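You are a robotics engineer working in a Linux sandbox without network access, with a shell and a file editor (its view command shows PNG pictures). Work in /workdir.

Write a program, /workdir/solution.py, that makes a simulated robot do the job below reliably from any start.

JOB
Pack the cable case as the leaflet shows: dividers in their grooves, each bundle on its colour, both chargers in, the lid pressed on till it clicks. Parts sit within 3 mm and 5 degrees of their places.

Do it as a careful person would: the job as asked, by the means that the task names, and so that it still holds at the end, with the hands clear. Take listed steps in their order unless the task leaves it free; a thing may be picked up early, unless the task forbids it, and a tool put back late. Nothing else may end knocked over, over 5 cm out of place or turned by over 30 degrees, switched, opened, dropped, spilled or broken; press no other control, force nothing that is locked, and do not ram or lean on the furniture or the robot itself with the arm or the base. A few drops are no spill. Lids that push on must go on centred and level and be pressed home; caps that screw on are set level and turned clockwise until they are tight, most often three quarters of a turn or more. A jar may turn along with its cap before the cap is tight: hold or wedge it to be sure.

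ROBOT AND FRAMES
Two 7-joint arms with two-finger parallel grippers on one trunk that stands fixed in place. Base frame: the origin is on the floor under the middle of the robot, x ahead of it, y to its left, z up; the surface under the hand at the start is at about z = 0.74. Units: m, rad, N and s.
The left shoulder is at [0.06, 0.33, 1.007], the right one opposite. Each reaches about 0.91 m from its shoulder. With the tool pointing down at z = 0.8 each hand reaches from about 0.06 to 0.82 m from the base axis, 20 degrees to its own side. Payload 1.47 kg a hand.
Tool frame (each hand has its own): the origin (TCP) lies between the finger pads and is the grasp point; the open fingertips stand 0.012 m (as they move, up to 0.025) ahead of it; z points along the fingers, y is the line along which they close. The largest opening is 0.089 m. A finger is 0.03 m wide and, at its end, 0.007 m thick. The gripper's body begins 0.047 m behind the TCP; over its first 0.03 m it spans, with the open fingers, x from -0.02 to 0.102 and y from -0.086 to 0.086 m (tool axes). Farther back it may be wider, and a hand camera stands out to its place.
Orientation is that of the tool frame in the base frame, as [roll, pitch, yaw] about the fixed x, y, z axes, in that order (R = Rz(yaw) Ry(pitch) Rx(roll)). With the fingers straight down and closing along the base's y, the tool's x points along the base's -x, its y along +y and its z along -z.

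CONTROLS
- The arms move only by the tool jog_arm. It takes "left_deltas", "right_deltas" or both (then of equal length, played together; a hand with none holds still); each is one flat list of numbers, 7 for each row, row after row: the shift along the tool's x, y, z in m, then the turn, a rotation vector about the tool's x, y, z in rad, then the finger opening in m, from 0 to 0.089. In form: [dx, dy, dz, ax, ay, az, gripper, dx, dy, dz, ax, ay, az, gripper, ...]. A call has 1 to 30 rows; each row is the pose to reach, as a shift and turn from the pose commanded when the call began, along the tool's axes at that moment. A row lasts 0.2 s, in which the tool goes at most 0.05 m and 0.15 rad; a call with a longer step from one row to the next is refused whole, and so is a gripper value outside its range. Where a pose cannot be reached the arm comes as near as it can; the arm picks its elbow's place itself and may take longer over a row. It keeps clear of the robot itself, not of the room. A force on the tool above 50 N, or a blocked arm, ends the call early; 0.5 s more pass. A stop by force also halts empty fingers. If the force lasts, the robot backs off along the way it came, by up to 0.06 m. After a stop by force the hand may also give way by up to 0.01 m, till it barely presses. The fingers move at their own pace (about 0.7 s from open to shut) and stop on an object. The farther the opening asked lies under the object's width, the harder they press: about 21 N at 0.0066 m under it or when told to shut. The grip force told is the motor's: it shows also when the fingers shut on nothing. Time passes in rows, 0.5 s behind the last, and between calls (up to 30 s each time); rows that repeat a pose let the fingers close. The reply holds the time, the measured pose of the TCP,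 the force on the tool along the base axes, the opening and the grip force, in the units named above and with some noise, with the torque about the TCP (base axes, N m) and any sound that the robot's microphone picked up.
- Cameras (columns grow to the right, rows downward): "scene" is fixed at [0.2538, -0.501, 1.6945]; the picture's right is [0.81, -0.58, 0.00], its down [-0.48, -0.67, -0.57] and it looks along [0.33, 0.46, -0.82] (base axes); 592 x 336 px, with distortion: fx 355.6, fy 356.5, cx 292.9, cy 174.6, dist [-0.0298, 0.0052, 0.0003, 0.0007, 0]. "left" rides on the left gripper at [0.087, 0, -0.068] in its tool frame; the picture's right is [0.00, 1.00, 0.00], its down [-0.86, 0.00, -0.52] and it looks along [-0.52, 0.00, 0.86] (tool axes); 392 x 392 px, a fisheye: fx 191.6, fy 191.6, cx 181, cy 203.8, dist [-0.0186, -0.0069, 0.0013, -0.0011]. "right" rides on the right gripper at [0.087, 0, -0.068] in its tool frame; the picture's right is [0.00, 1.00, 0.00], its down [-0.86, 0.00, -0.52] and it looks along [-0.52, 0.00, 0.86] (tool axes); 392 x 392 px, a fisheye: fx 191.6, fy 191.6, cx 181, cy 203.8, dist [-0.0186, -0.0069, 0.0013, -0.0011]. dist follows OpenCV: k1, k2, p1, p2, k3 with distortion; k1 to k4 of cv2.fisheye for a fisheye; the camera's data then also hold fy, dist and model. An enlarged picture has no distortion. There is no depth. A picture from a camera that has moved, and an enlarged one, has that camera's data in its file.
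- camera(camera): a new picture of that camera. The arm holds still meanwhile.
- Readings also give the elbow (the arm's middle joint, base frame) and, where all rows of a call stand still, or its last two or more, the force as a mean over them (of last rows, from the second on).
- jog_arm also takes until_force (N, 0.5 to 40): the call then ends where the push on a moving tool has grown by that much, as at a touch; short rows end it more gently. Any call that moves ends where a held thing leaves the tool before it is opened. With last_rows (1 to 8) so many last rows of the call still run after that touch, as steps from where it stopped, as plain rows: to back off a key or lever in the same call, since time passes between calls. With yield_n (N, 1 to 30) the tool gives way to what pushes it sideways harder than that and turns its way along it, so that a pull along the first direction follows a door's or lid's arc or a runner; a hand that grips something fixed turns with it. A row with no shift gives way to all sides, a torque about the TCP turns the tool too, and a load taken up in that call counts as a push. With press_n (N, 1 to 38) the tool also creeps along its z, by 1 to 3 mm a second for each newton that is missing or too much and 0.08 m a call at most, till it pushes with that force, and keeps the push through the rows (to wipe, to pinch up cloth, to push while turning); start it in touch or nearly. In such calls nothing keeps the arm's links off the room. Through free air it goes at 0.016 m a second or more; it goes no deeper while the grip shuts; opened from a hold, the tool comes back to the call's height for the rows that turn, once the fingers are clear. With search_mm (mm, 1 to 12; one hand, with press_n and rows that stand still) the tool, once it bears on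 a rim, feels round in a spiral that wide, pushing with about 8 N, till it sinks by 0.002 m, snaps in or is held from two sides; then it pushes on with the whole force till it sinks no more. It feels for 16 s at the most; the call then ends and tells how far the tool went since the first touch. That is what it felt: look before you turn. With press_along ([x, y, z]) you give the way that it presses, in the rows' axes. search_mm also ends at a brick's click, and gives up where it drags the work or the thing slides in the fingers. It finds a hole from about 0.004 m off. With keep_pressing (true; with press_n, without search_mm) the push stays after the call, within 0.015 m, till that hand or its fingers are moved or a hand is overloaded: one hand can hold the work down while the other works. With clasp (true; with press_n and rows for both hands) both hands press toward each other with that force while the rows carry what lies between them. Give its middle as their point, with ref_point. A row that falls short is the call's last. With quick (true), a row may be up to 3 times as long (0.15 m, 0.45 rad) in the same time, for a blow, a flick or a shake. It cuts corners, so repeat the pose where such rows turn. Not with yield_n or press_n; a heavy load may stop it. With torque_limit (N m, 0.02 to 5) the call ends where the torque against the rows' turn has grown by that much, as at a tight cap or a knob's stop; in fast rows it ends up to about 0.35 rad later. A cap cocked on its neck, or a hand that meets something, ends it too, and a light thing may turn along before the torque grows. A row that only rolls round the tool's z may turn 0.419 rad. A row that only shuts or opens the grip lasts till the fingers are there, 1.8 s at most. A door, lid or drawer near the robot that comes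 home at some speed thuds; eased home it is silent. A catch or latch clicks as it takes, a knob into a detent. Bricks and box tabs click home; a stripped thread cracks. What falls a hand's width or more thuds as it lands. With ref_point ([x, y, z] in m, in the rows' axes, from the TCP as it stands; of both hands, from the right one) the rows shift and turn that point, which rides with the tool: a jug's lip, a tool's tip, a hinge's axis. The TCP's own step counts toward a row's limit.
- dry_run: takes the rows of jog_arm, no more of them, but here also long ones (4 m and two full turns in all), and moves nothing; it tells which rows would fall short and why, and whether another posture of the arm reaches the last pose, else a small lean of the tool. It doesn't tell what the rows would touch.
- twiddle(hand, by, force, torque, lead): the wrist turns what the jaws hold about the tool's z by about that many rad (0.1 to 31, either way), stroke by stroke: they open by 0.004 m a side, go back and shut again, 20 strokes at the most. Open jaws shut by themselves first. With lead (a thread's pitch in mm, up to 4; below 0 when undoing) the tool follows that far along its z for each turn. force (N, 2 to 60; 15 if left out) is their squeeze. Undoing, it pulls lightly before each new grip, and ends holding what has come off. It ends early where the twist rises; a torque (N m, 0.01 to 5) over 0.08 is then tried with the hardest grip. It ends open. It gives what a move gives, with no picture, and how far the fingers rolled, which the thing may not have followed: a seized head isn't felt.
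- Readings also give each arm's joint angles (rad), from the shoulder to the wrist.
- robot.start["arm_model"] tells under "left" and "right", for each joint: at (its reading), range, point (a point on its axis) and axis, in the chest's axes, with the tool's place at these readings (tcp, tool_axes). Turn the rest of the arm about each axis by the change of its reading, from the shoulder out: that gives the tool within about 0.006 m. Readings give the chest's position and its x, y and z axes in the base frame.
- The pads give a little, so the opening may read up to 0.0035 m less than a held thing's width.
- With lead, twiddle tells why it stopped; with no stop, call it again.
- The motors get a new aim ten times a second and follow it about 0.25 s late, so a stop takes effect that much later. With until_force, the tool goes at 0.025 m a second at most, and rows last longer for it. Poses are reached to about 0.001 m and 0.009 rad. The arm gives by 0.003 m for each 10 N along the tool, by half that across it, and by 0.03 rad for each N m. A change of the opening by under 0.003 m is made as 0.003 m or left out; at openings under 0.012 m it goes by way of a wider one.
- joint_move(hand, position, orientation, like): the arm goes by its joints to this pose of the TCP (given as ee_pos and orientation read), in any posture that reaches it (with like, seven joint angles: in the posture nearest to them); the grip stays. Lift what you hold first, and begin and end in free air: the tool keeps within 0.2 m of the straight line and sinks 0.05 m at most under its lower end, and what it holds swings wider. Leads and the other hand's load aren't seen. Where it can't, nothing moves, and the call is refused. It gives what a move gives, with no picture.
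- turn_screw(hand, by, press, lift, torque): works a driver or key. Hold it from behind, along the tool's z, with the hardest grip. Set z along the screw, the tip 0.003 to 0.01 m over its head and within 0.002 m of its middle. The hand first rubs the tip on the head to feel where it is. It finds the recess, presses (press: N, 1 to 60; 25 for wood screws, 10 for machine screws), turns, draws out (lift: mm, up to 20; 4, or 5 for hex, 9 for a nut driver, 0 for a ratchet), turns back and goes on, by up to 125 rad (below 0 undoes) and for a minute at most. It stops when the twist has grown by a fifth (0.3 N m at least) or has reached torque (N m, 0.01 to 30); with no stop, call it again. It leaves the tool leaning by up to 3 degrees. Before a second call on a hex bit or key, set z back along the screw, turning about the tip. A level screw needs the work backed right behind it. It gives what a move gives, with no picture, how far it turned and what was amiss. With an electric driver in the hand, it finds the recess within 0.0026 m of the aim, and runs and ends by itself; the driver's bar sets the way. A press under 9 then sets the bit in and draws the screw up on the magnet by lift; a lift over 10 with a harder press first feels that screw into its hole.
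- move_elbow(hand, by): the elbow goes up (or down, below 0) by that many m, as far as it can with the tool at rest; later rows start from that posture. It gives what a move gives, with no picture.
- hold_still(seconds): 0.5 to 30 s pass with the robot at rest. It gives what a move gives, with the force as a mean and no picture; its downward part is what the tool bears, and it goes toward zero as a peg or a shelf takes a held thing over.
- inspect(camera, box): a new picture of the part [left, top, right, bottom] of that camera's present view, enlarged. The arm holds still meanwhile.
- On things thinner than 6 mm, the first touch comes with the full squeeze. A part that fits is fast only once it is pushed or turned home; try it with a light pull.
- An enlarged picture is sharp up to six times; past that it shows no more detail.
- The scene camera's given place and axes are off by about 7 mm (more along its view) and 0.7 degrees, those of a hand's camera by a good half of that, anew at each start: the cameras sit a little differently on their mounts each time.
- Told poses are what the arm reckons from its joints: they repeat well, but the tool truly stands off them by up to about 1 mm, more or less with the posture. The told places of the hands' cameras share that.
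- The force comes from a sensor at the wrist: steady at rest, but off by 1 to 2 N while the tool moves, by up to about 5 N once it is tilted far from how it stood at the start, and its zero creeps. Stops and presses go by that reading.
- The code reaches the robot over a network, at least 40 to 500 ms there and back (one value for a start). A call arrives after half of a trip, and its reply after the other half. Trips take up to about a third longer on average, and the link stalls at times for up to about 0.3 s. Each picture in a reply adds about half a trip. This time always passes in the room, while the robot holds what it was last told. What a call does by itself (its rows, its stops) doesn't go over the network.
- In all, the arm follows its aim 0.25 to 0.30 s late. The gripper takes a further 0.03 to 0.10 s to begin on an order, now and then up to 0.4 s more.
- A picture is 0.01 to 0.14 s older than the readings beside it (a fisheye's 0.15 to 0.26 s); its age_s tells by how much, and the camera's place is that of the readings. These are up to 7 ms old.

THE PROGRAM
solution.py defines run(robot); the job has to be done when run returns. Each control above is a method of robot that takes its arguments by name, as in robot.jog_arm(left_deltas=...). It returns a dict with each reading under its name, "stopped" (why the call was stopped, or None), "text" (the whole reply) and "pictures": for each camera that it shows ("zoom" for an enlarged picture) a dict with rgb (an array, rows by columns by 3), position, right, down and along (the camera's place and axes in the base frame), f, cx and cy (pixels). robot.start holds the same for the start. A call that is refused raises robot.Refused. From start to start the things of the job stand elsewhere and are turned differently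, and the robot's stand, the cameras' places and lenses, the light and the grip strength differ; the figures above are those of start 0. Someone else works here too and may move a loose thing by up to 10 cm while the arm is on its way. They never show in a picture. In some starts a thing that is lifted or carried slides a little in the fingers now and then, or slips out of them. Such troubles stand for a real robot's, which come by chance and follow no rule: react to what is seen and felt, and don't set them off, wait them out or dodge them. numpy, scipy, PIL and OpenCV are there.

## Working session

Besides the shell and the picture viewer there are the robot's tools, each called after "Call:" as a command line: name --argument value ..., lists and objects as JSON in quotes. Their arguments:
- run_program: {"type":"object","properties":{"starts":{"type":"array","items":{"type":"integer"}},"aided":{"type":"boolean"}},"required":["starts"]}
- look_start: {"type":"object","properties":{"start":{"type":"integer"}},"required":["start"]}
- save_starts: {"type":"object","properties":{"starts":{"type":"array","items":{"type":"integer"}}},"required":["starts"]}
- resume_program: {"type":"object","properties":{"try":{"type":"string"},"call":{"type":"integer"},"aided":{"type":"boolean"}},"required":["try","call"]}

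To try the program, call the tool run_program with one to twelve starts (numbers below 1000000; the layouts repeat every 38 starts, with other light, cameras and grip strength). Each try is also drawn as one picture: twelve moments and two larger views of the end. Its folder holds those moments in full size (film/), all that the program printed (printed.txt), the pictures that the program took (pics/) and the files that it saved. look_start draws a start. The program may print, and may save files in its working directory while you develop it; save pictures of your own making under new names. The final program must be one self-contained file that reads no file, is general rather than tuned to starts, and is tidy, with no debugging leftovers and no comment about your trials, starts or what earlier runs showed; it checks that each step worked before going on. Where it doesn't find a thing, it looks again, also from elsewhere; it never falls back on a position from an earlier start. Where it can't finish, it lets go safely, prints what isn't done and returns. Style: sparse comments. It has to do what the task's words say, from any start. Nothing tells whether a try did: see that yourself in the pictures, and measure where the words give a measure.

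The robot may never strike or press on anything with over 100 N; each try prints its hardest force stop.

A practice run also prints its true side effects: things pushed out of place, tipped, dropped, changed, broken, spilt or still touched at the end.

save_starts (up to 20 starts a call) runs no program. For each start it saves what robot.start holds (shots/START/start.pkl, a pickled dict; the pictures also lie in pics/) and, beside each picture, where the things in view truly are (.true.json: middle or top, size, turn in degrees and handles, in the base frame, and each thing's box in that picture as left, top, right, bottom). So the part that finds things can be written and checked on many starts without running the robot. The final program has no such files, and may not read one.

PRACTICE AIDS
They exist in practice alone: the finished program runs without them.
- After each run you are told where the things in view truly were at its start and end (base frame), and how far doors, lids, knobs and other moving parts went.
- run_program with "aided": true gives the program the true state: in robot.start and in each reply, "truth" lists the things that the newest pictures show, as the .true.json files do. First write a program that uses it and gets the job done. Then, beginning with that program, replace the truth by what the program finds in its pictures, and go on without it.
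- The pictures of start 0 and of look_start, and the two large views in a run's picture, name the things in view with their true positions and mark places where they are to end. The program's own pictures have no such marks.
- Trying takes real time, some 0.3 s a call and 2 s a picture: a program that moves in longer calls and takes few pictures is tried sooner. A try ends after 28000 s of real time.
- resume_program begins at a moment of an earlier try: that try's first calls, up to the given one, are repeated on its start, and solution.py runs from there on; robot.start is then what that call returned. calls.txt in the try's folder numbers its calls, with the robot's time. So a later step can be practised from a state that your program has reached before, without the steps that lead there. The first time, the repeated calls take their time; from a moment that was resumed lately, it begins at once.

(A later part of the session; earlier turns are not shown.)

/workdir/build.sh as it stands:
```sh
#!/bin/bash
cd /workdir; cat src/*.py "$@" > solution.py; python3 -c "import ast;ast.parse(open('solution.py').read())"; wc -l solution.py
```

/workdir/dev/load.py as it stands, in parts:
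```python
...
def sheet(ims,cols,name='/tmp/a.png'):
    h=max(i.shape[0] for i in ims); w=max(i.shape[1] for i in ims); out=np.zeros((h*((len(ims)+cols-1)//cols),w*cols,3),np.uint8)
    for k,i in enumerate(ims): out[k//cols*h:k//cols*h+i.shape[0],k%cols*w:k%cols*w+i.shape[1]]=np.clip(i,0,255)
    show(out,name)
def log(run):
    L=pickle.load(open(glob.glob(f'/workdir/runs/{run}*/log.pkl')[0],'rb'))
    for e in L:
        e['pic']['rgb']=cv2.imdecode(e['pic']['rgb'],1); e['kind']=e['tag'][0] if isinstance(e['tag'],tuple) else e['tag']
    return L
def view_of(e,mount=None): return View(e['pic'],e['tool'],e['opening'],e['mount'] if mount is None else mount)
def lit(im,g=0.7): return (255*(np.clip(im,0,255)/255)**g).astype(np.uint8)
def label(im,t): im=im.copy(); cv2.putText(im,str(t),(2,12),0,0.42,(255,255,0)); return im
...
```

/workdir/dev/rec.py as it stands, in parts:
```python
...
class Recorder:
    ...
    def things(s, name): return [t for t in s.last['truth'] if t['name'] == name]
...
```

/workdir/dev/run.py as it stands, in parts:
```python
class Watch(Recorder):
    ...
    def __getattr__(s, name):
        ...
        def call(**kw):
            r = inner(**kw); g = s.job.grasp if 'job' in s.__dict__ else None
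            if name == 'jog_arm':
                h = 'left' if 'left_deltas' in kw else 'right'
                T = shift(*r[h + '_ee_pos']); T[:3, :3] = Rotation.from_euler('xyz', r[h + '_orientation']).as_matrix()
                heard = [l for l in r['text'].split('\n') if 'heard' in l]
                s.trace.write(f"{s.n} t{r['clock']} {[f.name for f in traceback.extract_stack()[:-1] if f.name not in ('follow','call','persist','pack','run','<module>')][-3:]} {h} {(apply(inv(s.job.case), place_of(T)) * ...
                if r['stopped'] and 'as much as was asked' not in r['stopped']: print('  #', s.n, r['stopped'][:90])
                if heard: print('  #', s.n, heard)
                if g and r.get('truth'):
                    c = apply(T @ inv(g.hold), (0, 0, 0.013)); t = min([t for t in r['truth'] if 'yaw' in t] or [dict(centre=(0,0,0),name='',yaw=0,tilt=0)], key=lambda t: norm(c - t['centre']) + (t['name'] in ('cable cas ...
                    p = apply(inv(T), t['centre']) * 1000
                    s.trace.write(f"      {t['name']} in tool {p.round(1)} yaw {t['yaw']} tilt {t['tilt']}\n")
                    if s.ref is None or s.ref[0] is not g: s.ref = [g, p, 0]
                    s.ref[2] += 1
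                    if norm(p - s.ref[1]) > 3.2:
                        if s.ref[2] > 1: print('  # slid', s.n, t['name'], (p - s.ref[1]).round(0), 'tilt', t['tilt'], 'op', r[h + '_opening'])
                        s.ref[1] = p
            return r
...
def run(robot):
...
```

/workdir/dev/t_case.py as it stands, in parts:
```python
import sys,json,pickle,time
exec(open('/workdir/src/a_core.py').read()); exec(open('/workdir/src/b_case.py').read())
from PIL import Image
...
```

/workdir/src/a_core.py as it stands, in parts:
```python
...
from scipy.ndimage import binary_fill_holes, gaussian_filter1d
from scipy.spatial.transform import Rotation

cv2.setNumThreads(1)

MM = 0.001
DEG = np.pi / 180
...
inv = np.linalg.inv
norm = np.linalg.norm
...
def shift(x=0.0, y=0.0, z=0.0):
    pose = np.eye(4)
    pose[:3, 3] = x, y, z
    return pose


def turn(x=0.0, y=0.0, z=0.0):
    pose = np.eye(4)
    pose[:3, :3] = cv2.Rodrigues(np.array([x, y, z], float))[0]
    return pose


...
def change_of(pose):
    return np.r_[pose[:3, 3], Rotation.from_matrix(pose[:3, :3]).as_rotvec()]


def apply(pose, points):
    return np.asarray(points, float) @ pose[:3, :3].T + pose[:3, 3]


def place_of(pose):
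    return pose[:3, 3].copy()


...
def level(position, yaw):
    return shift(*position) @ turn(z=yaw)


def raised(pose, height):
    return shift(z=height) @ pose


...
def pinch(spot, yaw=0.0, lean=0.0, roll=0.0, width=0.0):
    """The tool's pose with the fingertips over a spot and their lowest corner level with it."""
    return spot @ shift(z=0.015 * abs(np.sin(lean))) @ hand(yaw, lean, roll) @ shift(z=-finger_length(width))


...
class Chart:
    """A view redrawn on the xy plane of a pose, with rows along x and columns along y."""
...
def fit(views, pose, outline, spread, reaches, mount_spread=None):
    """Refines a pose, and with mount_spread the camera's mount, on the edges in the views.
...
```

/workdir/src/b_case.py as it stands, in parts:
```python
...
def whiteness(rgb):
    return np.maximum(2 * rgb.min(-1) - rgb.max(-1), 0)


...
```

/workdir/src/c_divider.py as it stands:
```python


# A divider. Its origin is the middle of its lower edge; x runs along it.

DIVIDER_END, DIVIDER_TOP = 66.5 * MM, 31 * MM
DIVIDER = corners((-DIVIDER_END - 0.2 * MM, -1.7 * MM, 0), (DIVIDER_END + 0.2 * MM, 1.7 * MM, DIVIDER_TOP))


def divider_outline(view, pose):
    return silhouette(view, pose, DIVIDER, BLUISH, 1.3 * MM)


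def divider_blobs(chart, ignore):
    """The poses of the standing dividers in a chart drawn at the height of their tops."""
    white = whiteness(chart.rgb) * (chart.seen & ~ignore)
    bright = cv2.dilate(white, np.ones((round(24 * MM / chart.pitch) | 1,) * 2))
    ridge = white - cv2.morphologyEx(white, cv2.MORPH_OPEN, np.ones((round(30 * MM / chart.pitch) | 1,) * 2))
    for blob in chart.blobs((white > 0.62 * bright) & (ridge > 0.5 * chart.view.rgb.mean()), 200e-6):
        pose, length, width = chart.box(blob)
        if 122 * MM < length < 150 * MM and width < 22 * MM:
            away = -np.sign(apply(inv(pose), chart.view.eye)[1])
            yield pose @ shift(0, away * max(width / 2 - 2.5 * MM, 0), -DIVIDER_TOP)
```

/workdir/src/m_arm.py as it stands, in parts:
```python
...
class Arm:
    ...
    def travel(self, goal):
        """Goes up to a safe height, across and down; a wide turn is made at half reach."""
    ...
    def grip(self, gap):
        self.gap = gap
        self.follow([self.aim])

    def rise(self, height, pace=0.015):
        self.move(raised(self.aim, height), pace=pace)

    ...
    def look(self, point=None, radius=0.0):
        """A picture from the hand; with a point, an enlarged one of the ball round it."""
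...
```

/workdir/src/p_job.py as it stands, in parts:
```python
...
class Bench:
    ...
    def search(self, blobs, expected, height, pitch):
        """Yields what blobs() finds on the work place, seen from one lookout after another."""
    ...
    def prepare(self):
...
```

```bash
cd /workdir && cat > dev/tr.sh <<'E'
#!/bin/bash
# tr.sh run from to
awk -v a=$2 -v b=$3 '/^[0-9]/{n=$1} n>=a && n<=b' /workdir/runs/$1*/trace.txt | sed -e "s/[\']//g" -e 's/stopped in row/row/' -e 's/ (\(left\|right\) hand)//' -e 's/\[[a-zA-Z_]*, \([a-z_]*\), \([a-z_]*\)\]/\1.\2/' | awk '/^[0-9]/{printf "\n%s",$0;next}{sub(/^ +(case |cable |travel )?/," | ");sub(/in tool /,"");printf "%s",$0}END{print ""}' | tr -s ' ' | cut -c1-200
E
chmod +x dev/tr.sh; dev/tr.sh 023_start6 42 95; dev/tr.sh 023_start0 46 64
```

```text
43 t104.7 travel.move right [ -17.4 -288.1 186.6] F[-0.2, 0.1, 0.2] op0.0 g14.2 
45 t110.1 travel.move right [ -34. -290.7 84.1] F[0.0, 0.1, 0.6] op0.016 g0.1 
47 t112.0 take.move right [ -33.5 -294.3 69. ] F[-0.4, 0.1, 0.3] op0.016 g0.1 
48 t115.2 take.feel right [ -33.3 -294.4 44.2] F[0.0, 0.6, 0.0] op0.016 g0.0 
49 t116.5 take.grip right [ -32.9 -294.4 44.6] F[1.5, 0.6, 0.4] op0.0032 g20.5 
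50 t118.9 take.move right [ -33.9 -294.7 88.9] F[0.1, 0.1, 0.0] op0.0029 g19.7 | divider [ 8.5 -0.1 28.3] yaw -90.0 tilt 0
51 t123.9 travel.move right [ -6.1 102.1 95.4] F[-0.2, 0.1, 0.4] op0.0029 g19.7 | divider [ 7.8 -0.6 28.7] yaw 180.0 tilt 4
54 t126.9 probe.move right [ -8.2 103. 86.1] F[-0.2, -0.1, 0.3] op0.0029 g20.7 | divider [ 7.8 0. 28.4] yaw 180.0 tilt 4
55 t129.2 probe.feel right [ -7.3 103.7 82.9] F[-0.9, -0.1, 1.7] op0.0029 g19.3 row 7: TOUCH | divider [ 7.9 0.6 28.2] yaw 180.0 tilt 4
56 t130.5 probe.move right [ -7.2 103.3 85.7] F[0.0, 0.0, 0.2] op0.0029 g19.6 | divider [ 8. 0.3 27.9] yaw 180.0 tilt 5
57 t132.8 probe.feel right [ -7.2 103.4 82.6] F[-0.1, 0.3, 1.0] op0.0029 g19.8 row 7: TOUCH | divider [ 7.8 0.5 27.9] yaw 180.0 tilt 4
58 t134.1 probe.move right [ -7.6 102.5 86.1] F[-0.3, 0.3, 0.0] op0.0029 g19.7 | divider [ 8.4 0.5 28.4] yaw 180.0 tilt 5
59 t136.5 probe.feel right [ -7.7 102.2 83. ] F[0.0, 0.4, 1.4] op0.0029 g20.1 row 7: TOUCH | divider [ 8.3 0.2 28.4] yaw 180.0 tilt 4
60 t137.8 probe.move right [ -8.7 102.9 86.1] F[-0.2, 0.0, 0.2] op0.0029 g20.2 | divider [ 8.3 -0.1 28.5] yaw 180.0 tilt 4
61 t139.8 probe.feel right [ -8.2 103. 83. ] F[-0.4, 0.2, 1.0] op0.0029 g19.7 row 5: TOUCH | divider [ 7.8 0. 28.3] yaw 180.0 tilt 4
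62 t141.1 probe.move right [ -7.6 103.8 85.8] F[0.1, 0.3, 0.1] op0.0029 g19.5 | divider [ 8.3 -0.2 28.1] yaw 180.0 tilt 4
63 t143.4 probe.feel right [ -7.5 103.7 82.8] F[0.0, 0.1, 0.9] op0.0029 g20.1 row 7: TOUCH | divider [ 8. -0.3 28.2] yaw 180.0 tilt 4
64 t144.8 probe.move right [ -8.2 101.5 85.2] F[-0.2, 0.1, -0.1] op0.0029 g20.4 | divider [ 8. 0.5 28.4] yaw 180.0 tilt 5
65 t146.9 probe.feel right [ -7.7 101.6 83.2] F[0.0, 0.1, 0.4] op0.0029 g19.6 row 6: TOUCH | divider [ 8.3 0.5 28.6] yaw 180.0 tilt 4
66 t148.2 probe.move right [ -7.8 103.2 86.3] F[-0.2, 0.0, 0.3] op0.0029 g19.6 | divider [ 8.4 0.2 28.7] yaw 180.0 tilt 4
67 t150.4 probe.feel right [ -7.5 102.8 83.2] F[0.0, -0.1, 1.3] op0.0029 g20.2 row 7: TOUCH | divider [ 8.1 -0.2 28.5] yaw 180.0 tilt 4
68 t151.7 probe.move right [ -7.8 104.3 84.8] F[-0.1, 0.0, 0.4] op0.0029 g19.6 | divider [ 8.5 0.2 28.2] yaw 180.0 tilt 4
69 t153.8 probe.feel right [ -7.3 104.7 83. ] F[-0.3, 0.0, 1.7] op0.0029 g19.9 row 6: TOUCH | divider [ 7.9 0.6 28.3] yaw 180.0 tilt 4
70 t155.2 probe.move right [ -8.1 101.6 85.4] F[0.0, 0.1, 0.1] op0.0029 g20.2 | divider [ 7.9 0.6 27.7] yaw 180.0 tilt 4
71 t157.5 probe.feel right [ -7.6 101.7 83. ] F[0.1, 0.1, 1.3] op0.0029 g19.7 row 7: TOUCH | divider [ 8.2 -0.4 28.4] yaw 180.0 tilt 4
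72 t158.8 probe.move right [ -7.9 101.6 85.4] F[-0.1, 0.0, 0.1] op0.0029 g20.1 | divider [ 7.7 -0.5 27.6] yaw 180.0 tilt 4
73 t163.9 travel.move right [ -34.6 -295.1 73.6] F[0.1, 0.5, 0.3] op0.0029 g20.2 
74 t167.4 recover.feel right [ -33.8 -294.9 53.5] F[0.5, 0.4, 0.4] op0.0029 g20.1 row 13: TOUCH 
75 t168.8 recover.grip right [ -33.9 -294.9 53.5] F[-0.1, 0.3, 0.3] op0.016 g0.1 
76 t170.1 rise.move left [-233.1 339. 232.4] F[-1.1, -0.6, -0.1] op0.0 g16.7 
77 t172.4 rise.move right [ -33.5 -295. 117.6] F[0.0, 0.2, 0.3] op0.016 g0.1 
78 t176.6 travel.move right [ -14.3 -289.1 185.9] F[-0.1, 0.3, 0.1] op0.0 g18.7 
80 t182.0 travel.move right [ -35.6 -288.4 84.1] F[-0.1, 0.3, 0.3] op0.016 g0.1 
82 t184.0 take.move right [ -32.9 -291.2 69.4] F[-0.4, 0.4, 0.4] op0.016 g0.1 
83 t187.2 take.feel right [ -32.8 -291.1 44.3] F[-0.4, 0.3, 0.2] op0.016 g0.0 
84 t188.5 take.grip right [ -32.8 -291.1 44.3] F[-0.1, 0.3, 0.1] op0.0029 g20.3 
85 t190.8 take.move right [ -32.8 -291.4 89.3] F[-0.3, 0.2, -0.3] op0.0029 g19.8 | divider [ 8.1 0.2 22.4] yaw -91.0 tilt 6
86 t195.8 travel.move right [ -6.4 102.7 94.6] F[-0.4, 0.5, -0.5] op0.0029 g19.6 | divider [ 7.5 0.5 22.7] yaw 180.0 tilt 10
89 t198.8 probe.move right [ -9.7 102.9 85.8] F[0.1, 0.2, 0.0] op0.0029 g19.9 | divider [ 8.2 0.1 23.1] yaw 180.0 tilt 10
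90 t201.4 probe.feel right [ -9.7 103.1 77.3] F[-0.2, 0.4, 0.1] op0.0029 g20.2 | divider [ 8.3 0.3 22.6] yaw 180.0 tilt 10 | probe 1
91 t202.5 set_divider.insert_divider right [ -9.4 102.6 75.5] F[-0.3, 0.4, -0.1] op0.0029 g19.9 | divider [ 7.5 -0.2 22.9] yaw 180.0 tilt 9
92 t204.5 insert_divider.feel right [-12.4 102.6 71. ] F[-0.4, 0.8, 0.4] op0.0029 g20.2 | divider [ 8.4 0.8 23.3] yaw 180.0 tilt 6
93 t206.9 insert_divider.feel right [-11.8 103.6 58.8] F[-0.2, 0.9, 0.0] op0.0029 g20.0 row 8: TOUCH | divider [ 7.6 -0.2 23. ] yaw 180.0 tilt 6
94 t209.1 insert_divider.feel right [-11.3 103.7 58.8] F[-0.9, 0.3, 0.4] op0.0029 g20.5 row 6: TOUCH | divider [ 8.2 -0.2 23.1] yaw 180.0 tilt 6
95 t214.2 travel.move right [ -37.8 -290.9 73.6] F[-7.5, 1.5, -1.2] op0.0032 g19.6 

47 t101.3 take.move right [ -31.1 -288.5 68.7] F[-0.3, 0.0, -0.4] op0.016 g0.1 
48 t104.3 take.feel right [ -31. -288.5 43.6] F[0.0, 0.3, 0.0] op0.016 g0.1 
49 t105.7 take.grip right [ -32.2 -288.6 43. ] F[-2.9, -0.1, 0.1] op0.0032 g18.4 
50 t107.8 take.move right [ -30. -288.6 89. ] F[-0.5, 0.0, -0.6] op0.0028 g17.9 | divider [ 4.3 -0.1 26.6] yaw -90.0 tilt 0
51 t112.5 travel.move right [ -8. 103.5 94.8] F[0.2, 0.1, -0.3] op0.0028 g17.6 | divider [ 1.2 -0.9 26.1] yaw -179.0 tilt 4
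54 t114.8 probe.move right [ -8.7 103.7 86. ] F[0.6, 0.0, -0.4] op0.0028 g18.1 | divider [ 1.5 -1.3 25.3] yaw -180.0 tilt 5
55 t117.2 probe.feel right [ -9.3 104. 77.3] F[0.2, 0.0, -0.1] op0.0028 g18.0 | divider [ 1. -1. 25.5] yaw -180.0 tilt 5 | probe 1
56 t118.2 set_divider.insert_divider right [ -9.2 103.9 76.5] F[0.1, 0.1, 0.0] op0.0028 g17.9 | divider [ 1.4 -0.2 25.9] yaw -180.0 tilt 4
57 t119.7 insert_divider.feel right [ -9.5 103.5 74.6] F[0.8, -0.4, 1.2] op0.0028 g18.3 row 4: TOUCH | divider [ 1.8 -0.6 26.3] yaw 180.0 tilt 2
58 t120.7 set_divider.insert_divider right [-10. 104.7 75.5] F[0.4, -0.7, 3.7] op0.0032 g18.1 | divider [ 0.9 -0.4 26.1] yaw -180.0 tilt 1
59 t122.1 insert_divider.feel right [-10.5 104.4 74.6] F[0.3, 0.0, -0.2] op0.0028 g18.2 row 2: TOUCH | divider [ 1.3 -0.6 25.4] yaw 180.0 tilt 2
60 t123.0 set_divider.insert_divider right [-10. 104. 75.2] F[0.5, 0.2, 2.6] op0.0028 g18.6 | divider [ 1.3 -1. 25.2] yaw -180.0 tilt 1
61 t124.0 insert_divider.feel right [-10. 104. 75.2] F[0.5, 0.4, 2.6] op0.0028 g18.3 | divider [ 1.3 -1. 25.2] yaw -180.0 tilt 1
62 t125.8 insert_divider.feel right [ -9.4 103.4 71.1] F[0.4, 0.3, -0.4] op0.0028 g17.9 row 5: TOUCH | divider [ 0.8 -0.6 24.9] yaw -180.0 tilt 5
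63 t127.8 insert_divider.feel right [ -9.8 103.4 69.4] F[0.1, 0.1, -0.3] op0.0028 g17.1 row 7: TOUCH | divider [ 0.1 -0.7 25. ] yaw -180.0 tilt 6
64 t132.8 travel.move right [ -31.5 -289.7 73.4] F[-0.1, 0.0, 0.0] op0.0028 g18.1 
```

View /workdir/runs/023_start5/film.png

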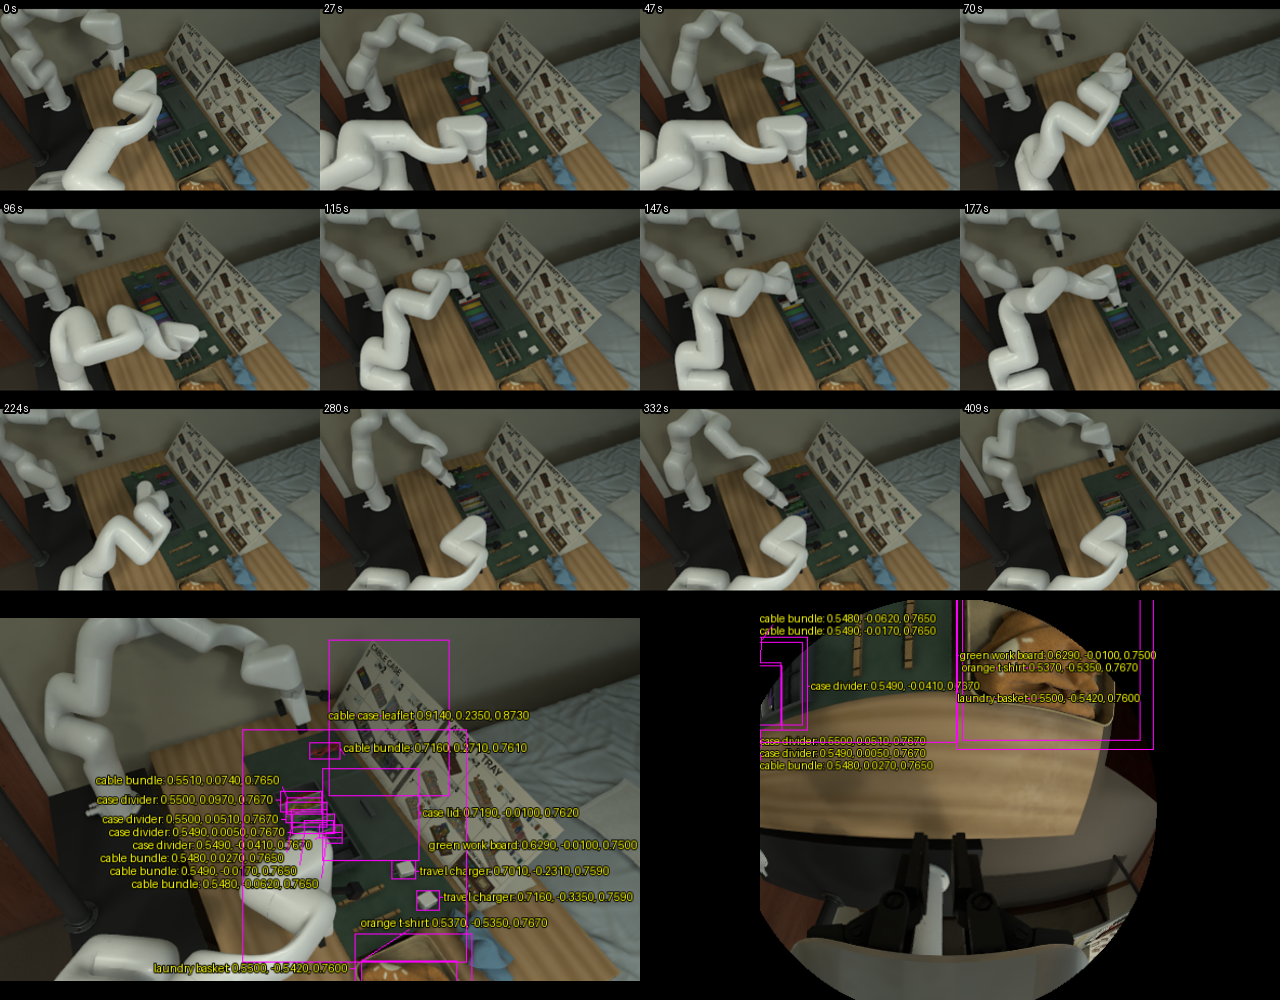

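```bash
cd /workdir && python3 - <<'E'
s=open('dev/run.py').read()
s=s.replace("""op{r[h + '_opening']}""","""el{r[h + '_elbow'][1]:.2f},{r[h + '_joint angles'][2]:.1f} op{r[h + '_opening']}""",1)
open('dev/run.py','w').write(s)
E
ls runs/023_start5; sed -n '215,222p' runs/023_start5/calls.txt | cut -c1-250; dev/tr.sh 023_start5 196 225
cat > /tmp/v.py <<'E'
exec(open('/workdir/dev/load.py').read())
ims=[]
for r,k in (('023_start14',(1,2,3)),('023_start6',(0,)),('023_start0',(0,3)),('023_start5',(2,3))):
    L=[e for e in log(r) if e['stack'][-3:-1]==['sight','look'] and 'set_divider' in e['stack']]
    for i in k: ims.append(label(lit(L[i]['pic']['rgb']),(r,L[i]['n'])))
sheet(ims,4)
E
python3 /tmp/v.py
```

```text
calls.txt
film
film.png
log.pkl
pics
printed.txt
solution.py
trace.txt
215 381.8 s jog_arm
216 384.5 s jog_arm
217 384.6 s camera
218 386.6 s jog_arm
219 386.7 s inspect
220 388.9 s jog_arm
221 389.8 s jog_arm
222 390.6 s jog_arm

196 t350.2 travel.move left [ 76.3 339.7 104.2] F[0.0, 0.0, 0.3] op0.0 g21.0 
198 t352.3 travel.move left [ 67.3 428.9 104.3] F[-0.1, 0.1, 0.4] op0.0 g21.3 
200 t355.2 travel.move left [ 83.2 398.1 77.9] F[0.2, 0.1, 0.2] op0.0209 g0.0 
202 t356.4 take.move left [ 84.5 398.9 62.3] F[0.5, 0.3, 0.3] op0.0209 g0.1 
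203 t359.3 take.feel left [ 84.3 398.9 37.4] F[-0.1, -0.2, 0.2] op0.0209 g0.1 
204 t360.3 take.grip left [ 84.4 399. 37.4] F[-0.1, 0.1, 0.2] op0.0112 g28.0 
205 t362.4 take.move left [ 84.2 398.8 82. ] F[0.1, 0.2, -0.1] op0.0112 g27.4 | bundle [29.9 1.7 55. ] yaw -5.0 tilt 1
206 t366.5 travel.move left [-52.9 -10.3 96. ] F[0.2, 0.1, 0.1] op0.0112 g28.1 | bundle [29.5 2. 55.4] yaw 0.0 tilt 1
209 t368.3 lower_bundle.move left [-51.9 80.8 91. ] F[0.3, 0.1, 0.1] op0.0112 g28.4 | bundle [29.7 2.5 54.4] yaw 1.0 tilt 1
210 t369.4 probe.move left [-51.8 80.9 86.5] F[0.0, 0.2, 0.0] op0.0112 g27.9 | bundle [29.3 2.7 54.8] yaw 1.0 tilt 1
211 t374.2 probe.feel left [-51.6 80.9 63. ] F[0.0, 0.1, -0.1] op0.0112 g28.2 | bundle [28.9 2.6 55.1] yaw 1.0 tilt 1
212 t376.9 probe.feel left [-51.7 81.1 50.8] F[0.5, -0.1, 0.0] op0.0112 g28.0 | bundle [29. 2.8 55.1] yaw 1.0 tilt 1 | probe 1
213 t378.3 release.grip left [-51.7 81.1 50.8] F[0.5, 0.1, 0.3] op0.014 g0.0 | bundle [29.1 1.9 55. ] yaw 1.0 tilt 0
214 t380.4 rise.move left [-51.8 80.9 66.7] F[0.3, 0.0, 0.2] op0.014 g0.1 
215 t381.8 rise.move left [-51.7 81.4 96.5] F[0.1, 0.1, 0.2] op0.0301 g0.1 
216 t384.5 travel.move left [ 6.1 311.7 185.9] F[0.3, 0.0, 0.1] op0.0 g21.4 
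218 t386.6 travel.move left [ 92.5 237.7 104.2] F[0.3, 0.0, -0.1] op0.0 g21.4 
220 t388.9 travel.move left [ 96.3 271. 119.3] F[0.2, 0.1, 0.2] op0.0 g22.0 row 4: the arm was blocked (forearm on something outside) 
221 t389.8 rise.move left [ 96.2 270.8 119.2] F[0.1, 0.0, 0.4] op0.0 g21.4 
222 t390.6 rise.move right [-182.5 -377.6 232.3] F[-0.1, -0.5, 0.2] op0.014 g0.1 
223 t392.3 travel.move left [ 6.1 310.4 186.6] F[0.1, 0.0, 0.4] op0.0 g21.5 
225 t394.4 travel.move left [ 93.3 237.5 104.1] F[0.1, 0.2, 0.2] op0.0 g21.6 
```

View /tmp/a.png

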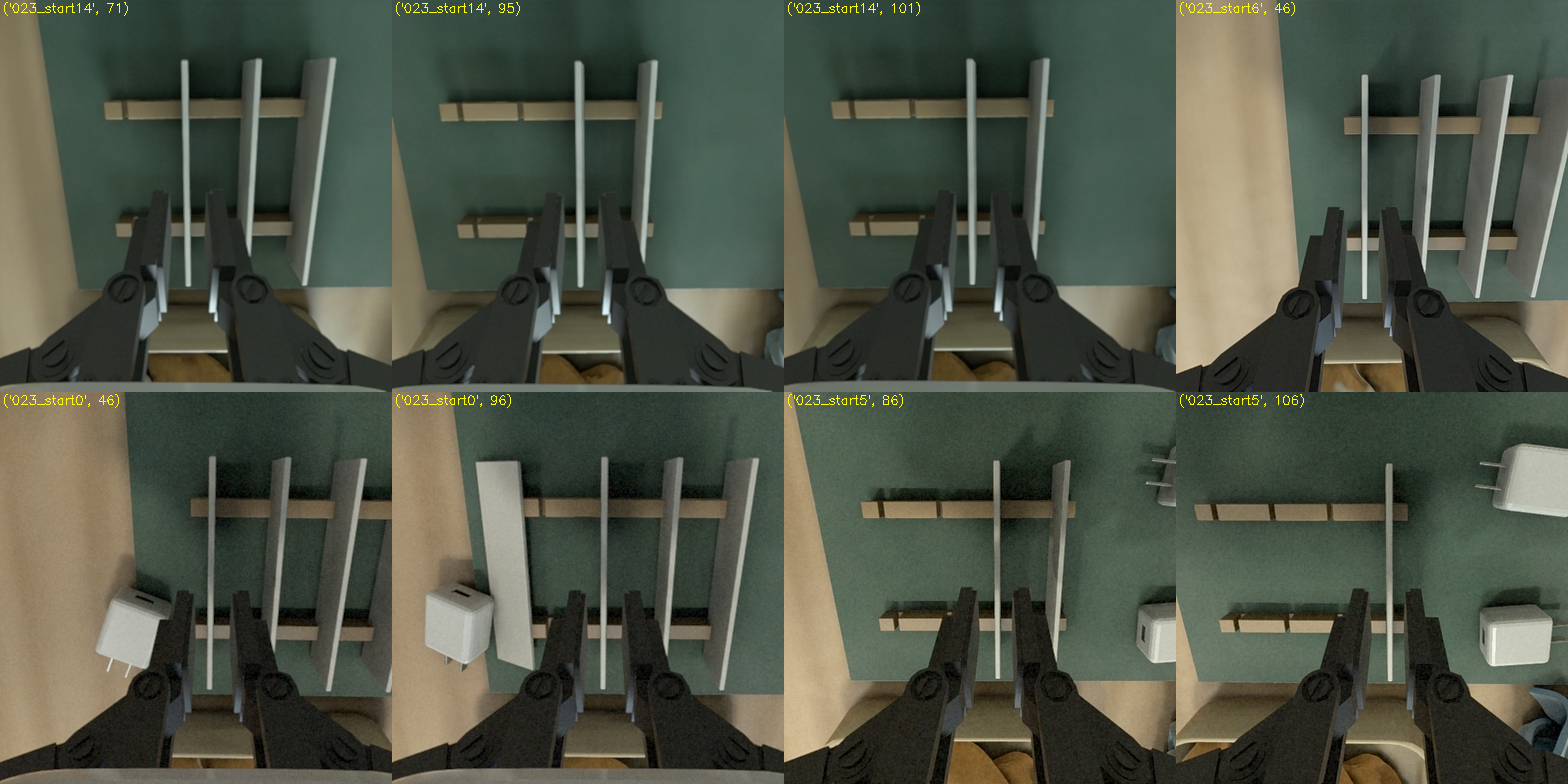

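```bash
cd /workdir && python3 - <<'E'
def sub(f,a,b):
    s=open(f).read(); assert s.count(a)==1,(f,a,s.count(a)); open(f,'w').write(s.replace(a,b))
open('src/c_divider.py','a').write('''

def sight_divider(view, pose, reach):
    """A standing divider's pose from its top, seen from just above, or None. The end at +x sets its x."""
    chart = Chart(view, pose @ shift(z=DIVIDER_TOP), DIVIDER_END - reach, reach, 0.25 * MM)
    white = whiteness(chart.rgb) * chart.seen
    ridge = white - cv2.morphologyEx(white, cv2.MORPH_OPEN, np.ones((1, 41)))
    rows = (ridge.max(1) > 0.25 * view.rgb.mean()) & (chart.x[:, 0] > 0.015)
    if rows.sum() < 60:
        return None
    weights = np.clip(ridge / ridge.max(1, keepdims=True).clip(1) - 0.4, 0, 0.2)[rows]
    slope, side, _, _ = theilslopes((weights * chart.y[rows]).sum(1) / weights.sum(1), chart.x[rows, 0], method="joint")
    pose = pose @ level((0, side, 0), slope)
    chart = Chart(view, pose @ shift(DIVIDER_END - 5 * MM, 0, DIVIDER_TOP), reach + 5 * MM, 0.9 * MM, 0.1 * MM)
    profile = gaussian_filter1d(whiteness(chart.rgb).mean(1), 2)
    fall = np.argmax(profile < 0.72 * np.minimum(profile[:30].mean(), np.roll(profile, 25)))
    if fall < 30 or abs(slope) > 0.15:
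        return None
    end = fall - 10 + np.argmin(np.gradient(profile)[fall - 10:fall + 10])
    return pose @ shift(chart.x[end, 0] - 5 * MM)
''')
sub('src/a_core.py','from scipy.spatial.transform import Rotation\n','from scipy.spatial.transform import Rotation\nfrom scipy.stats import theilslopes\n')
E
cat > /tmp/v.py <<'E'
exec(open('/workdir/dev/load.py').read())
ims=[]; hold=pinch(shift(-0.004,0,0.013),0,15*DEG)
for r in ('023_start14','023_start6','023_start0','023_start5'):
    for e in log(r):
        v=view_of(e)
        if e['stack'][-3:-1]==['sight','look'] and 'set_divider' in e['stack']: g=raised(e['tool'],-0.04)@inv(hold); k='S'
        elif e['stack'][-3:-1]==['insert_divider','look']: g=e['tool']@inv(hold); k='H'
        else: continue
        p=sight_divider(v,g,10*MM)
        s=f"{r} {e['n']} {k} {None if p is None else change_of(inv(g)@p)[[0,1,5]]*1000}"
        if p is not None and k=='H':
            q,_,sh=fit([v],p,divider_outline,(0.2*MM,MM,0,0.002,0,0.01),np.array([1.5,1,.8])*MM); s+=f" fit {change_of(inv(g)@q)[[0,1,5]]*1000} {sh:.2f}"
        print(s)
        if p is not None and len(ims)<24 and e['n']<110: ims.append(label(lit(Chart(v,p@shift(0.0665,0,DIVIDER_TOP),0.012,0.008,0.1*MM).rgb),(r[9:],e['n'])));ims[-1][120,::4]=255,0,255; ims[-1][::4,80]=255,0,255
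sheet(ims,8)
E
python3 /tmp/v.py
```

```text
023_start14 47 S [-2.4   3.14 -2.75]
023_start14 54 H [-0.4  -0.14 -8.2 ] fit [-0.44  0.15 -8.76] 0.91
023_start14 71 S [-2.2   3.67  3.65]
023_start14 78 H [ -1.2  -0.1 -10.2] fit [ -1.23   0.29 -11.84] 1.00
023_start14 95 S [-1.5   3.7  -1.41]
023_start14 101 S [-1.5   3.58 -4.23]
023_start14 107 S [-2.1   2.87 -3.65]
023_start14 113 S [-2.    2.59 -0.47]
023_start6 46 S [-3.2  -0.35  0.61]
023_start6 53 H [ 3.2  -0.12 -1.97] fit [ 3.16  0.04 -0.59] 0.62
023_start6 81 S [-2.5  -1.6  36.29]
023_start6 88 H [ 2.4  -0.32 -1.03] fit [ 2.36 -0.15  0.83] 0.62
023_start0 46 S [  0.6   -1.12 -10.26]
023_start0 53 H [-2.5  -0.85  4.7 ] fit [-2.54 -0.53  5.25] 0.54
023_start0 72 S [ 2.3  -6.03 -2.13]
023_start0 74 S [  6.2    0.48 -10.08]
023_start0 81 H [ 6.   -0.72  5.34] fit [ 5.96 -0.47  4.38] 0.67
023_start0 96 S [-0.1  -1.67 -0.62]
023_start0 103 H [-2.   -0.59  3.21] fit [-2.03 -0.33  4.78] 0.56
023_start0 118 S [-0.2  -3.47  0.01]
023_start0 125 H [-2.1  -0.7   6.63] fit [-2.14 -0.27  5.43] 0.57
023_start0 140 S [ 0.6  -2.65 -1.59]
023_start0 147 H [-2.6  -0.69  7.08] fit [-2.64 -0.31  6.2 ] 0.56
023_start0 164 S [ 1.   -3.6  -4.54]
023_start0 171 H [ 1.7  -0.77  3.65] fit [ 1.66 -0.56  1.67] 1.00
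023_start5 46 S [ 0.1  -2.39 -1.28]
023_start5 53 H [-1.6  -1.43 15.89] fit [-1.64 -0.88 14.71] 0.60
023_start5 66 S [-0.3  -1.59 -4.35]
023_start5 73 H [-1.8  -1.33 11.68] fit [-1.84 -0.55  6.44] 0.68
023_start5 86 S [-0.2  -1.75 -0.81]
023_start5 93 H [-1.1  -0.45 -1.01] fit [-1.14  0.21 -1.32] 0.65
023_start5 106 S [-1.8  -1.64 -2.52]
023_start5 113 H [-1.5  -0.21 -0.33] fit [-1.54  0.35  0.6 ] 0.65
```

View /tmp/a.png

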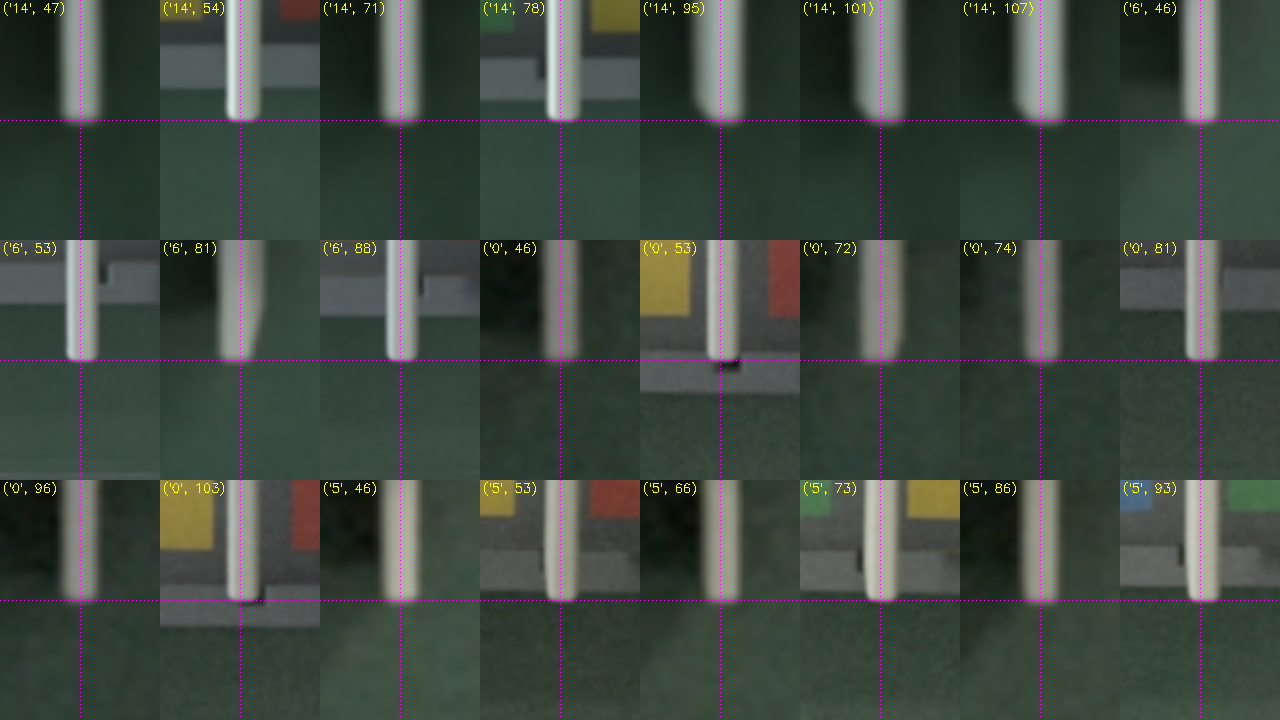

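```bash
cd /workdir && for r in 0 6 5 14; do echo start $r; dev/tr.sh 023_start$r 44 53 | grep -E "travel.move|take.feel|take.move" | head -5; done
```

```text
start 0
45 t99.8 travel.move right [ -31.9 -289.2 83.8] F[0.5, -0.2, -0.1] op0.016 g0.0 
47 t101.3 take.move right [ -31.1 -288.5 68.7] F[-0.3, 0.0, -0.4] op0.016 g0.1 
48 t104.3 take.feel right [ -31. -288.5 43.6] F[0.0, 0.3, 0.0] op0.016 g0.1 
50 t107.8 take.move right [ -30. -288.6 89. ] F[-0.5, 0.0, -0.6] op0.0028 g17.9 | divider [ 4.3 -0.1 26.6] yaw -90.0 tilt 0
51 t112.5 travel.move right [ -8. 103.5 94.8] F[0.2, 0.1, -0.3] op0.0028 g17.6 | divider [ 1.2 -0.9 26.1] yaw -179.0 tilt 4
start 6
45 t110.1 travel.move right [ -34. -290.7 84.1] F[0.0, 0.1, 0.6] op0.016 g0.1 
47 t112.0 take.move right [ -33.5 -294.3 69. ] F[-0.4, 0.1, 0.3] op0.016 g0.1 
48 t115.2 take.feel right [ -33.3 -294.4 44.2] F[0.0, 0.6, 0.0] op0.016 g0.0 
50 t118.9 take.move right [ -33.9 -294.7 88.9] F[0.1, 0.1, 0.0] op0.0029 g19.7 | divider [ 8.5 -0.1 28.3] yaw -90.0 tilt 0
51 t123.9 travel.move right [ -6.1 102.1 95.4] F[-0.2, 0.1, 0.4] op0.0029 g19.7 | divider [ 7.8 -0.6 28.7] yaw 180.0 tilt 4
start 5
45 t96.4 travel.move right [ -34. -290.3 84. ] F[0.1, -0.2, 0.0] op0.016 g0.1 
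47 t97.7 take.move right [ -31.5 -290.6 69.2] F[0.3, -0.2, 0.1] op0.016 g0.1 
48 t100.6 take.feel right [ -31.7 -290.6 44.4] F[0.2, -0.2, 0.0] op0.016 g0.2 
50 t103.7 take.move right [ -31.7 -290.1 89. ] F[0.0, -0.4, -0.2] op0.0029 g24.8 | divider [ 3.3 -0. 26.1] yaw -90.0 tilt 0
51 t108.3 travel.move right [ -8. 103. 95.1] F[0.1, -0.4, 0.1] op0.0029 g24.8 | divider [ 3.9 0. 26.7] yaw 180.0 tilt 4
start 14
44 t94.4 travel.move right [ -17.1 -295.1 185.1] F[0.0, 0.1, 0.2] op0.0 g23.0 
46 t99.0 travel.move right [ -33.3 -290.7 83.2] F[0.1, 0.1, 0.4] op0.016 g0.0 
48 t100.4 take.move right [ -36.6 -293.2 68.3] F[0.1, 0.0, 0.3] op0.016 g0.1 
49 t103.1 take.feel right [ -36.2 -292.9 43.7] F[0.2, 0.0, 0.2] op0.016 g0.0 
51 t106.3 take.move right [ -36.3 -293. 88.8] F[0.1, 0.1, -0.1] op0.0027 g24.5 | divider [ 4.8 0.1 27.3] yaw -91.0 tilt 0
```

```bash
cd /workdir && cat > dev/x2.py <<'E'
def MAIN(job, R):
    job.prepare(); arm = job.arms[1]
    rough = next(job.search(divider_blobs, (0.05, -0.275), 34 * MM, MM))
    if rough[1, 0] < 0: rough = rough @ turn(z=np.pi)
    hold = pinch(shift(-0.004, 0, 0.013), 0, 15 * DEG); arm.gap = 0.016; P = raised(rough, arm.height + 3 * MM - rough[2, 3])
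    def meas(tag, P):
        out = []
        for k in range(2):
            v = arm.look(apply(P, (0.03, 0, DIVIDER_TOP)), 0.06); p = sight_divider(v, P, 10 * MM)
            out.append(None if p is None else (apply(inv(P), apply(p, (DIVIDER_END - 0.02, 0, 0)))[:2] * 1000 - (46.5, 0)).round(1))
        t = min(R.things('case divider'), key=lambda t: norm(t['centre'] - place_of(P)))
        print(tag, *out, 'true', (apply(inv(P), t['centre']) * 1000).round(1)); return p
    for h in (0.08, 0.04, 0.02, 0.0):
        arm.travel(raised(P @ hold, h)); p = meas(h, P)
        if h == 0.04: P = p; print('moved')
    arm.grip(0); meas('shut', P); H = inv(P) @ arm.tool
    arm.rise(0.045); meas('up', arm.tool @ inv(H))
    arm.travel(raised(job.case @ shift(0, 0.1, 0.05) @ H, 0)); meas('case', arm.tool @ inv(H))
    arm.travel(raised(P @ H, 0.045)); meas('back', arm.tool @ inv(H))
E
./build.sh dev/rec.py dev/run.py dev/x2.py
```

```text
1419 solution.py
```

Call:
run_program --starts '[0,6]' --aided true

```text
start 0: the program ran to its end; ended at 120 s after 68 calls; force stops 0; side effects: cc divider is still touched; picture: runs/024_start0/film.png
truly, at the start (base frame, m): case divider middle [0.51, -0.29, 0.766], turned -90.0 degrees; case divider middle [0.546, -0.29, 0.766], turned -90.0 degrees; case divider middle [0.582, -0.29, 0.766], turned -90.0 degrees; case divider middle [0.618, -0.29, 0.766], turned -90.0 degrees; cable bundle middle [0.765, 0.31, 0.761], turned -71.0 degrees; cable bundle middle [0.498, 0.37, 0.761], turned -177.0 degrees; cable bundle middle [0.653, 0.344, 0.761], turned 30.0 degrees; cable bundle middle [0.543, 0.261, 0.761], turned 106.0 degrees; cable bundle middle [0.716, 0.202, 0.761], turned 0.0 degrees; travel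 charger middle [0.458, -0.335, 0.759], turned 158.0 degrees; travel charger middle [0.75, -0.345, 0.759], turned 24.0 degrees; case lid middle [0.718, -0.01, 0.762], turned -90.0 degrees; cable case middle [0.544, -0.01, 0.766], turned -90.0 degrees; green work board middle [0.628, -0.01, 0.75], turned -90.0 degrees; orange t-shirt middle [0.537, -0.535, 0.767], its own corners (two of the hem, then the upper outer ends) [[0.528, -0.574, 0.746], [0.546, -0.588, 0.745], [0.628, -0.542, 0.746], [0.458, -0.631, 0.745]], the middle of its top edge [0.488, -0.531, 0.745], 25% lying open
truly, at the end (base frame, m): case divider middle [0.511, -0.29, 0.811], turned -90.0 degrees; case divider middle [0.547, -0.29, 0.766], turned -90.0 degrees; case divider middle [0.583, -0.29, 0.766], turned -90.0 degrees; case divider middle [0.619, -0.29, 0.766], turned -90.0 degrees; cable bundle middle [0.765, 0.31, 0.761], turned -71.0 degrees; cable bundle middle [0.498, 0.37, 0.761], turned -177.0 degrees; cable bundle middle [0.653, 0.344, 0.761], turned 30.0 degrees; cable bundle middle [0.543, 0.261, 0.761], turned 106.0 degrees; cable bundle middle [0.716, 0.202, 0.761], turned 0.0 degrees; travel charger middle [0.458, -0.335, 0.759], turned 158.0 degrees; travel charger middle [0.75, -0.345, 0.759], turned 24.0 degrees; case lid middle [0.718, -0.01, 0.762], turned -90.0 degrees; orange t-shirt middle [0.537, -0.535, 0.767], its own corners (two of the hem, then the upper outer ends) [[0.528, -0.574, 0.746], [0.546, -0.588, 0.745], [0.628, -0.542, 0.746], [0.458, -0.631, 0.745]], the middle of its top edge [0.488, -0.531, 0.745], 25% lying open; laundry basket middle [0.55, -0.542, 0.76], turned -90.0 degrees; cable case middle [0.545, -0.01, 0.766], turned -90.0 degrees;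 blue flannel middle [0.757, -0.49, 0.762], its own corners [[0.772, -0.52, 0.743], [0.748, -0.605, 0.752], [0.817, -0.552, 0.743], [0.736, -0.397, 0.745]], 26% lying open
cal 0.747 0.8 [1.54 0.35 0.  ] 0.84
cal 0.7474 0.7 [ 1.11 -1.91  0.  ] 0.83
0.08 [ 0.6 -3.2] [ 0.6 -3.3] true [ 1.1 -0.5 15.6]
0.04 [ 0.8 -3.2] [ 0.8 -3.2] true [ 1.1 -0.5 15.6]
moved
0.02 [-0.   0.1] [-0.1 -0. ] true [ 0.3  2.6 15.6]
0.0 [-0.3  0.2] [-0.3  0.2] true [ 0.3  2.6 15.6]
shut [-0.1 -0.8] [-0.1 -0.8] true [ 0.3  1.6 15.6]
up [-0.2 -0.7] [-0.1 -0.7] true [-0.2  1.2 16.3]
case [-2.5  1.1] [-2.5  1.2] true [-2.9  1.7 16. ]
back [-0. -1.] [-0.1 -1.1] true [ 0.3  1.6 15.9]
probes 
0:

start 6: the program ran to its end; ended at 138 s after 69 calls; force stops 0; side effects: cc divider is still touched; picture: runs/024_start6/film.png
truly, at the start (base frame, m): case divider middle [0.56, -0.24, 0.766], turned -90.0 degrees; case divider middle [0.596, -0.24, 0.766], turned -90.0 degrees; case divider middle [0.632, -0.24, 0.766], turned -90.0 degrees; case divider middle [0.668, -0.24, 0.766], turned -90.0 degrees; cable bundle middle [0.766, 0.321, 0.761], turned 3.0 degrees; cable bundle middle [0.784, 0.395, 0.761], turned -149.0 degrees; cable bundle middle [0.678, 0.428, 0.757], turned -83.0 degrees; cable bundle middle [0.634, 0.269, 0.761], turned -88.0 degrees; cable bundle middle [0.766, 0.252, 0.761], turned 0.0 degrees; travel charger middle [0.736, -0.171, 0.759], turned 84.0 degrees; travel charger middle [0.809, -0.276, 0.759], turned 0.0 degrees; case lid middle [0.768, 0.04, 0.762], turned -90.0 degrees; cable case middle [0.595, 0.04, 0.766], turned -90.0 degrees; orange t-shirt middle [0.587, -0.485, 0.767], its own corners (two of the hem, then the upper outer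 ends) [[0.578, -0.524, 0.746], [0.596, -0.538, 0.745], [0.678, -0.492, 0.746], [0.508, -0.581, 0.745]], the middle of its top edge [0.538, -0.481, 0.745], 25% lying open; laundry basket middle [0.6, -0.492, 0.76], turned -90.0 degrees
truly, at the end (base frame, m): case divider middle [0.56, -0.24, 0.766], turned -90.0 degrees; case divider middle [0.596, -0.24, 0.766], turned -90.0 degrees; case divider middle [0.632, -0.24, 0.766], turned -90.0 degrees; case divider middle [0.668, -0.241, 0.812], turned -90.0 degrees; cable bundle middle [0.765, 0.321, 0.761], turned 3.0 degrees; cable bundle middle [0.784, 0.395, 0.761], turned -149.0 degrees; cable bundle middle [0.678, 0.428, 0.757], turned -83.0 degrees; cable bundle middle [0.634, 0.269, 0.761], turned -88.0 degrees; cable bundle middle [0.765, 0.252, 0.761], turned 0.0 degrees; travel charger middle [0.736, -0.171, 0.759], turned 84.0 degrees; travel charger middle [0.809, -0.276, 0.759], turned 0.0 degrees; case lid middle [0.768, 0.04, 0.762], turned -90.0 degrees; blue flannel middle [0.807, -0.44, 0.762], its own corners [[0.822, -0.47, 0.743], [0.798, -0.555, 0.752], [0.867, -0.502, 0.743], [0.786, -0.347, 0.745]], 26% lying open; orange t-shirt middle [0.587, -0.485, 0.767], its own corners (two of the hem, then the upper outer ends) [[0.578, -0.524, 0.746], [0.596, -0.538, 0.745], [0.678, -0.492, 0.746], [0.508, -0.581, 0.745]], the middle of its top edge [0.538, -0.481, 0.745], 25% lying open; laundry basket middle [0.6, -0.492, 0.76], turned -90.0 degrees; amenity leaflet middle [0.964, -0.155, 0.873], turned -90.0 degrees
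cal 0.7473 0.7 [ 0.7  -0.45  0.  ] 0.79
cal 0.7473 0.3 [2.02 1.93 0.  ] 0.87
0.08 [-3.4 -0.4] [-3.5 -0.4] true [ 0.2 -1.1 15.7]
0.04 [-3.6 -0.4] [-3.6 -0.4] true [ 0.2 -1.1 15.7]
moved
0.02 [-0.  -0.2] [-0.  -0.2] true [ 3.8 -0.7 15.7]
0.0 [-0.2  0. ] [-0.2 -0. ] true [ 3.8 -0.7 15.7]
shut [-0.1  0.5] [-0.1  0.5] true [ 3.8 -0.7 16.7]
up [0.1 0.6] [0.2 0.6] true [ 3.8 -0.  15.7]
case [ 2.3 -0.7] [ 2.4 -0.7] true [ 3.5 -0.3 16.9]
back [-0.3  0.5] [-0.3  0.6] true [ 3.1 -0.7 16.6]
probes 
no case
```

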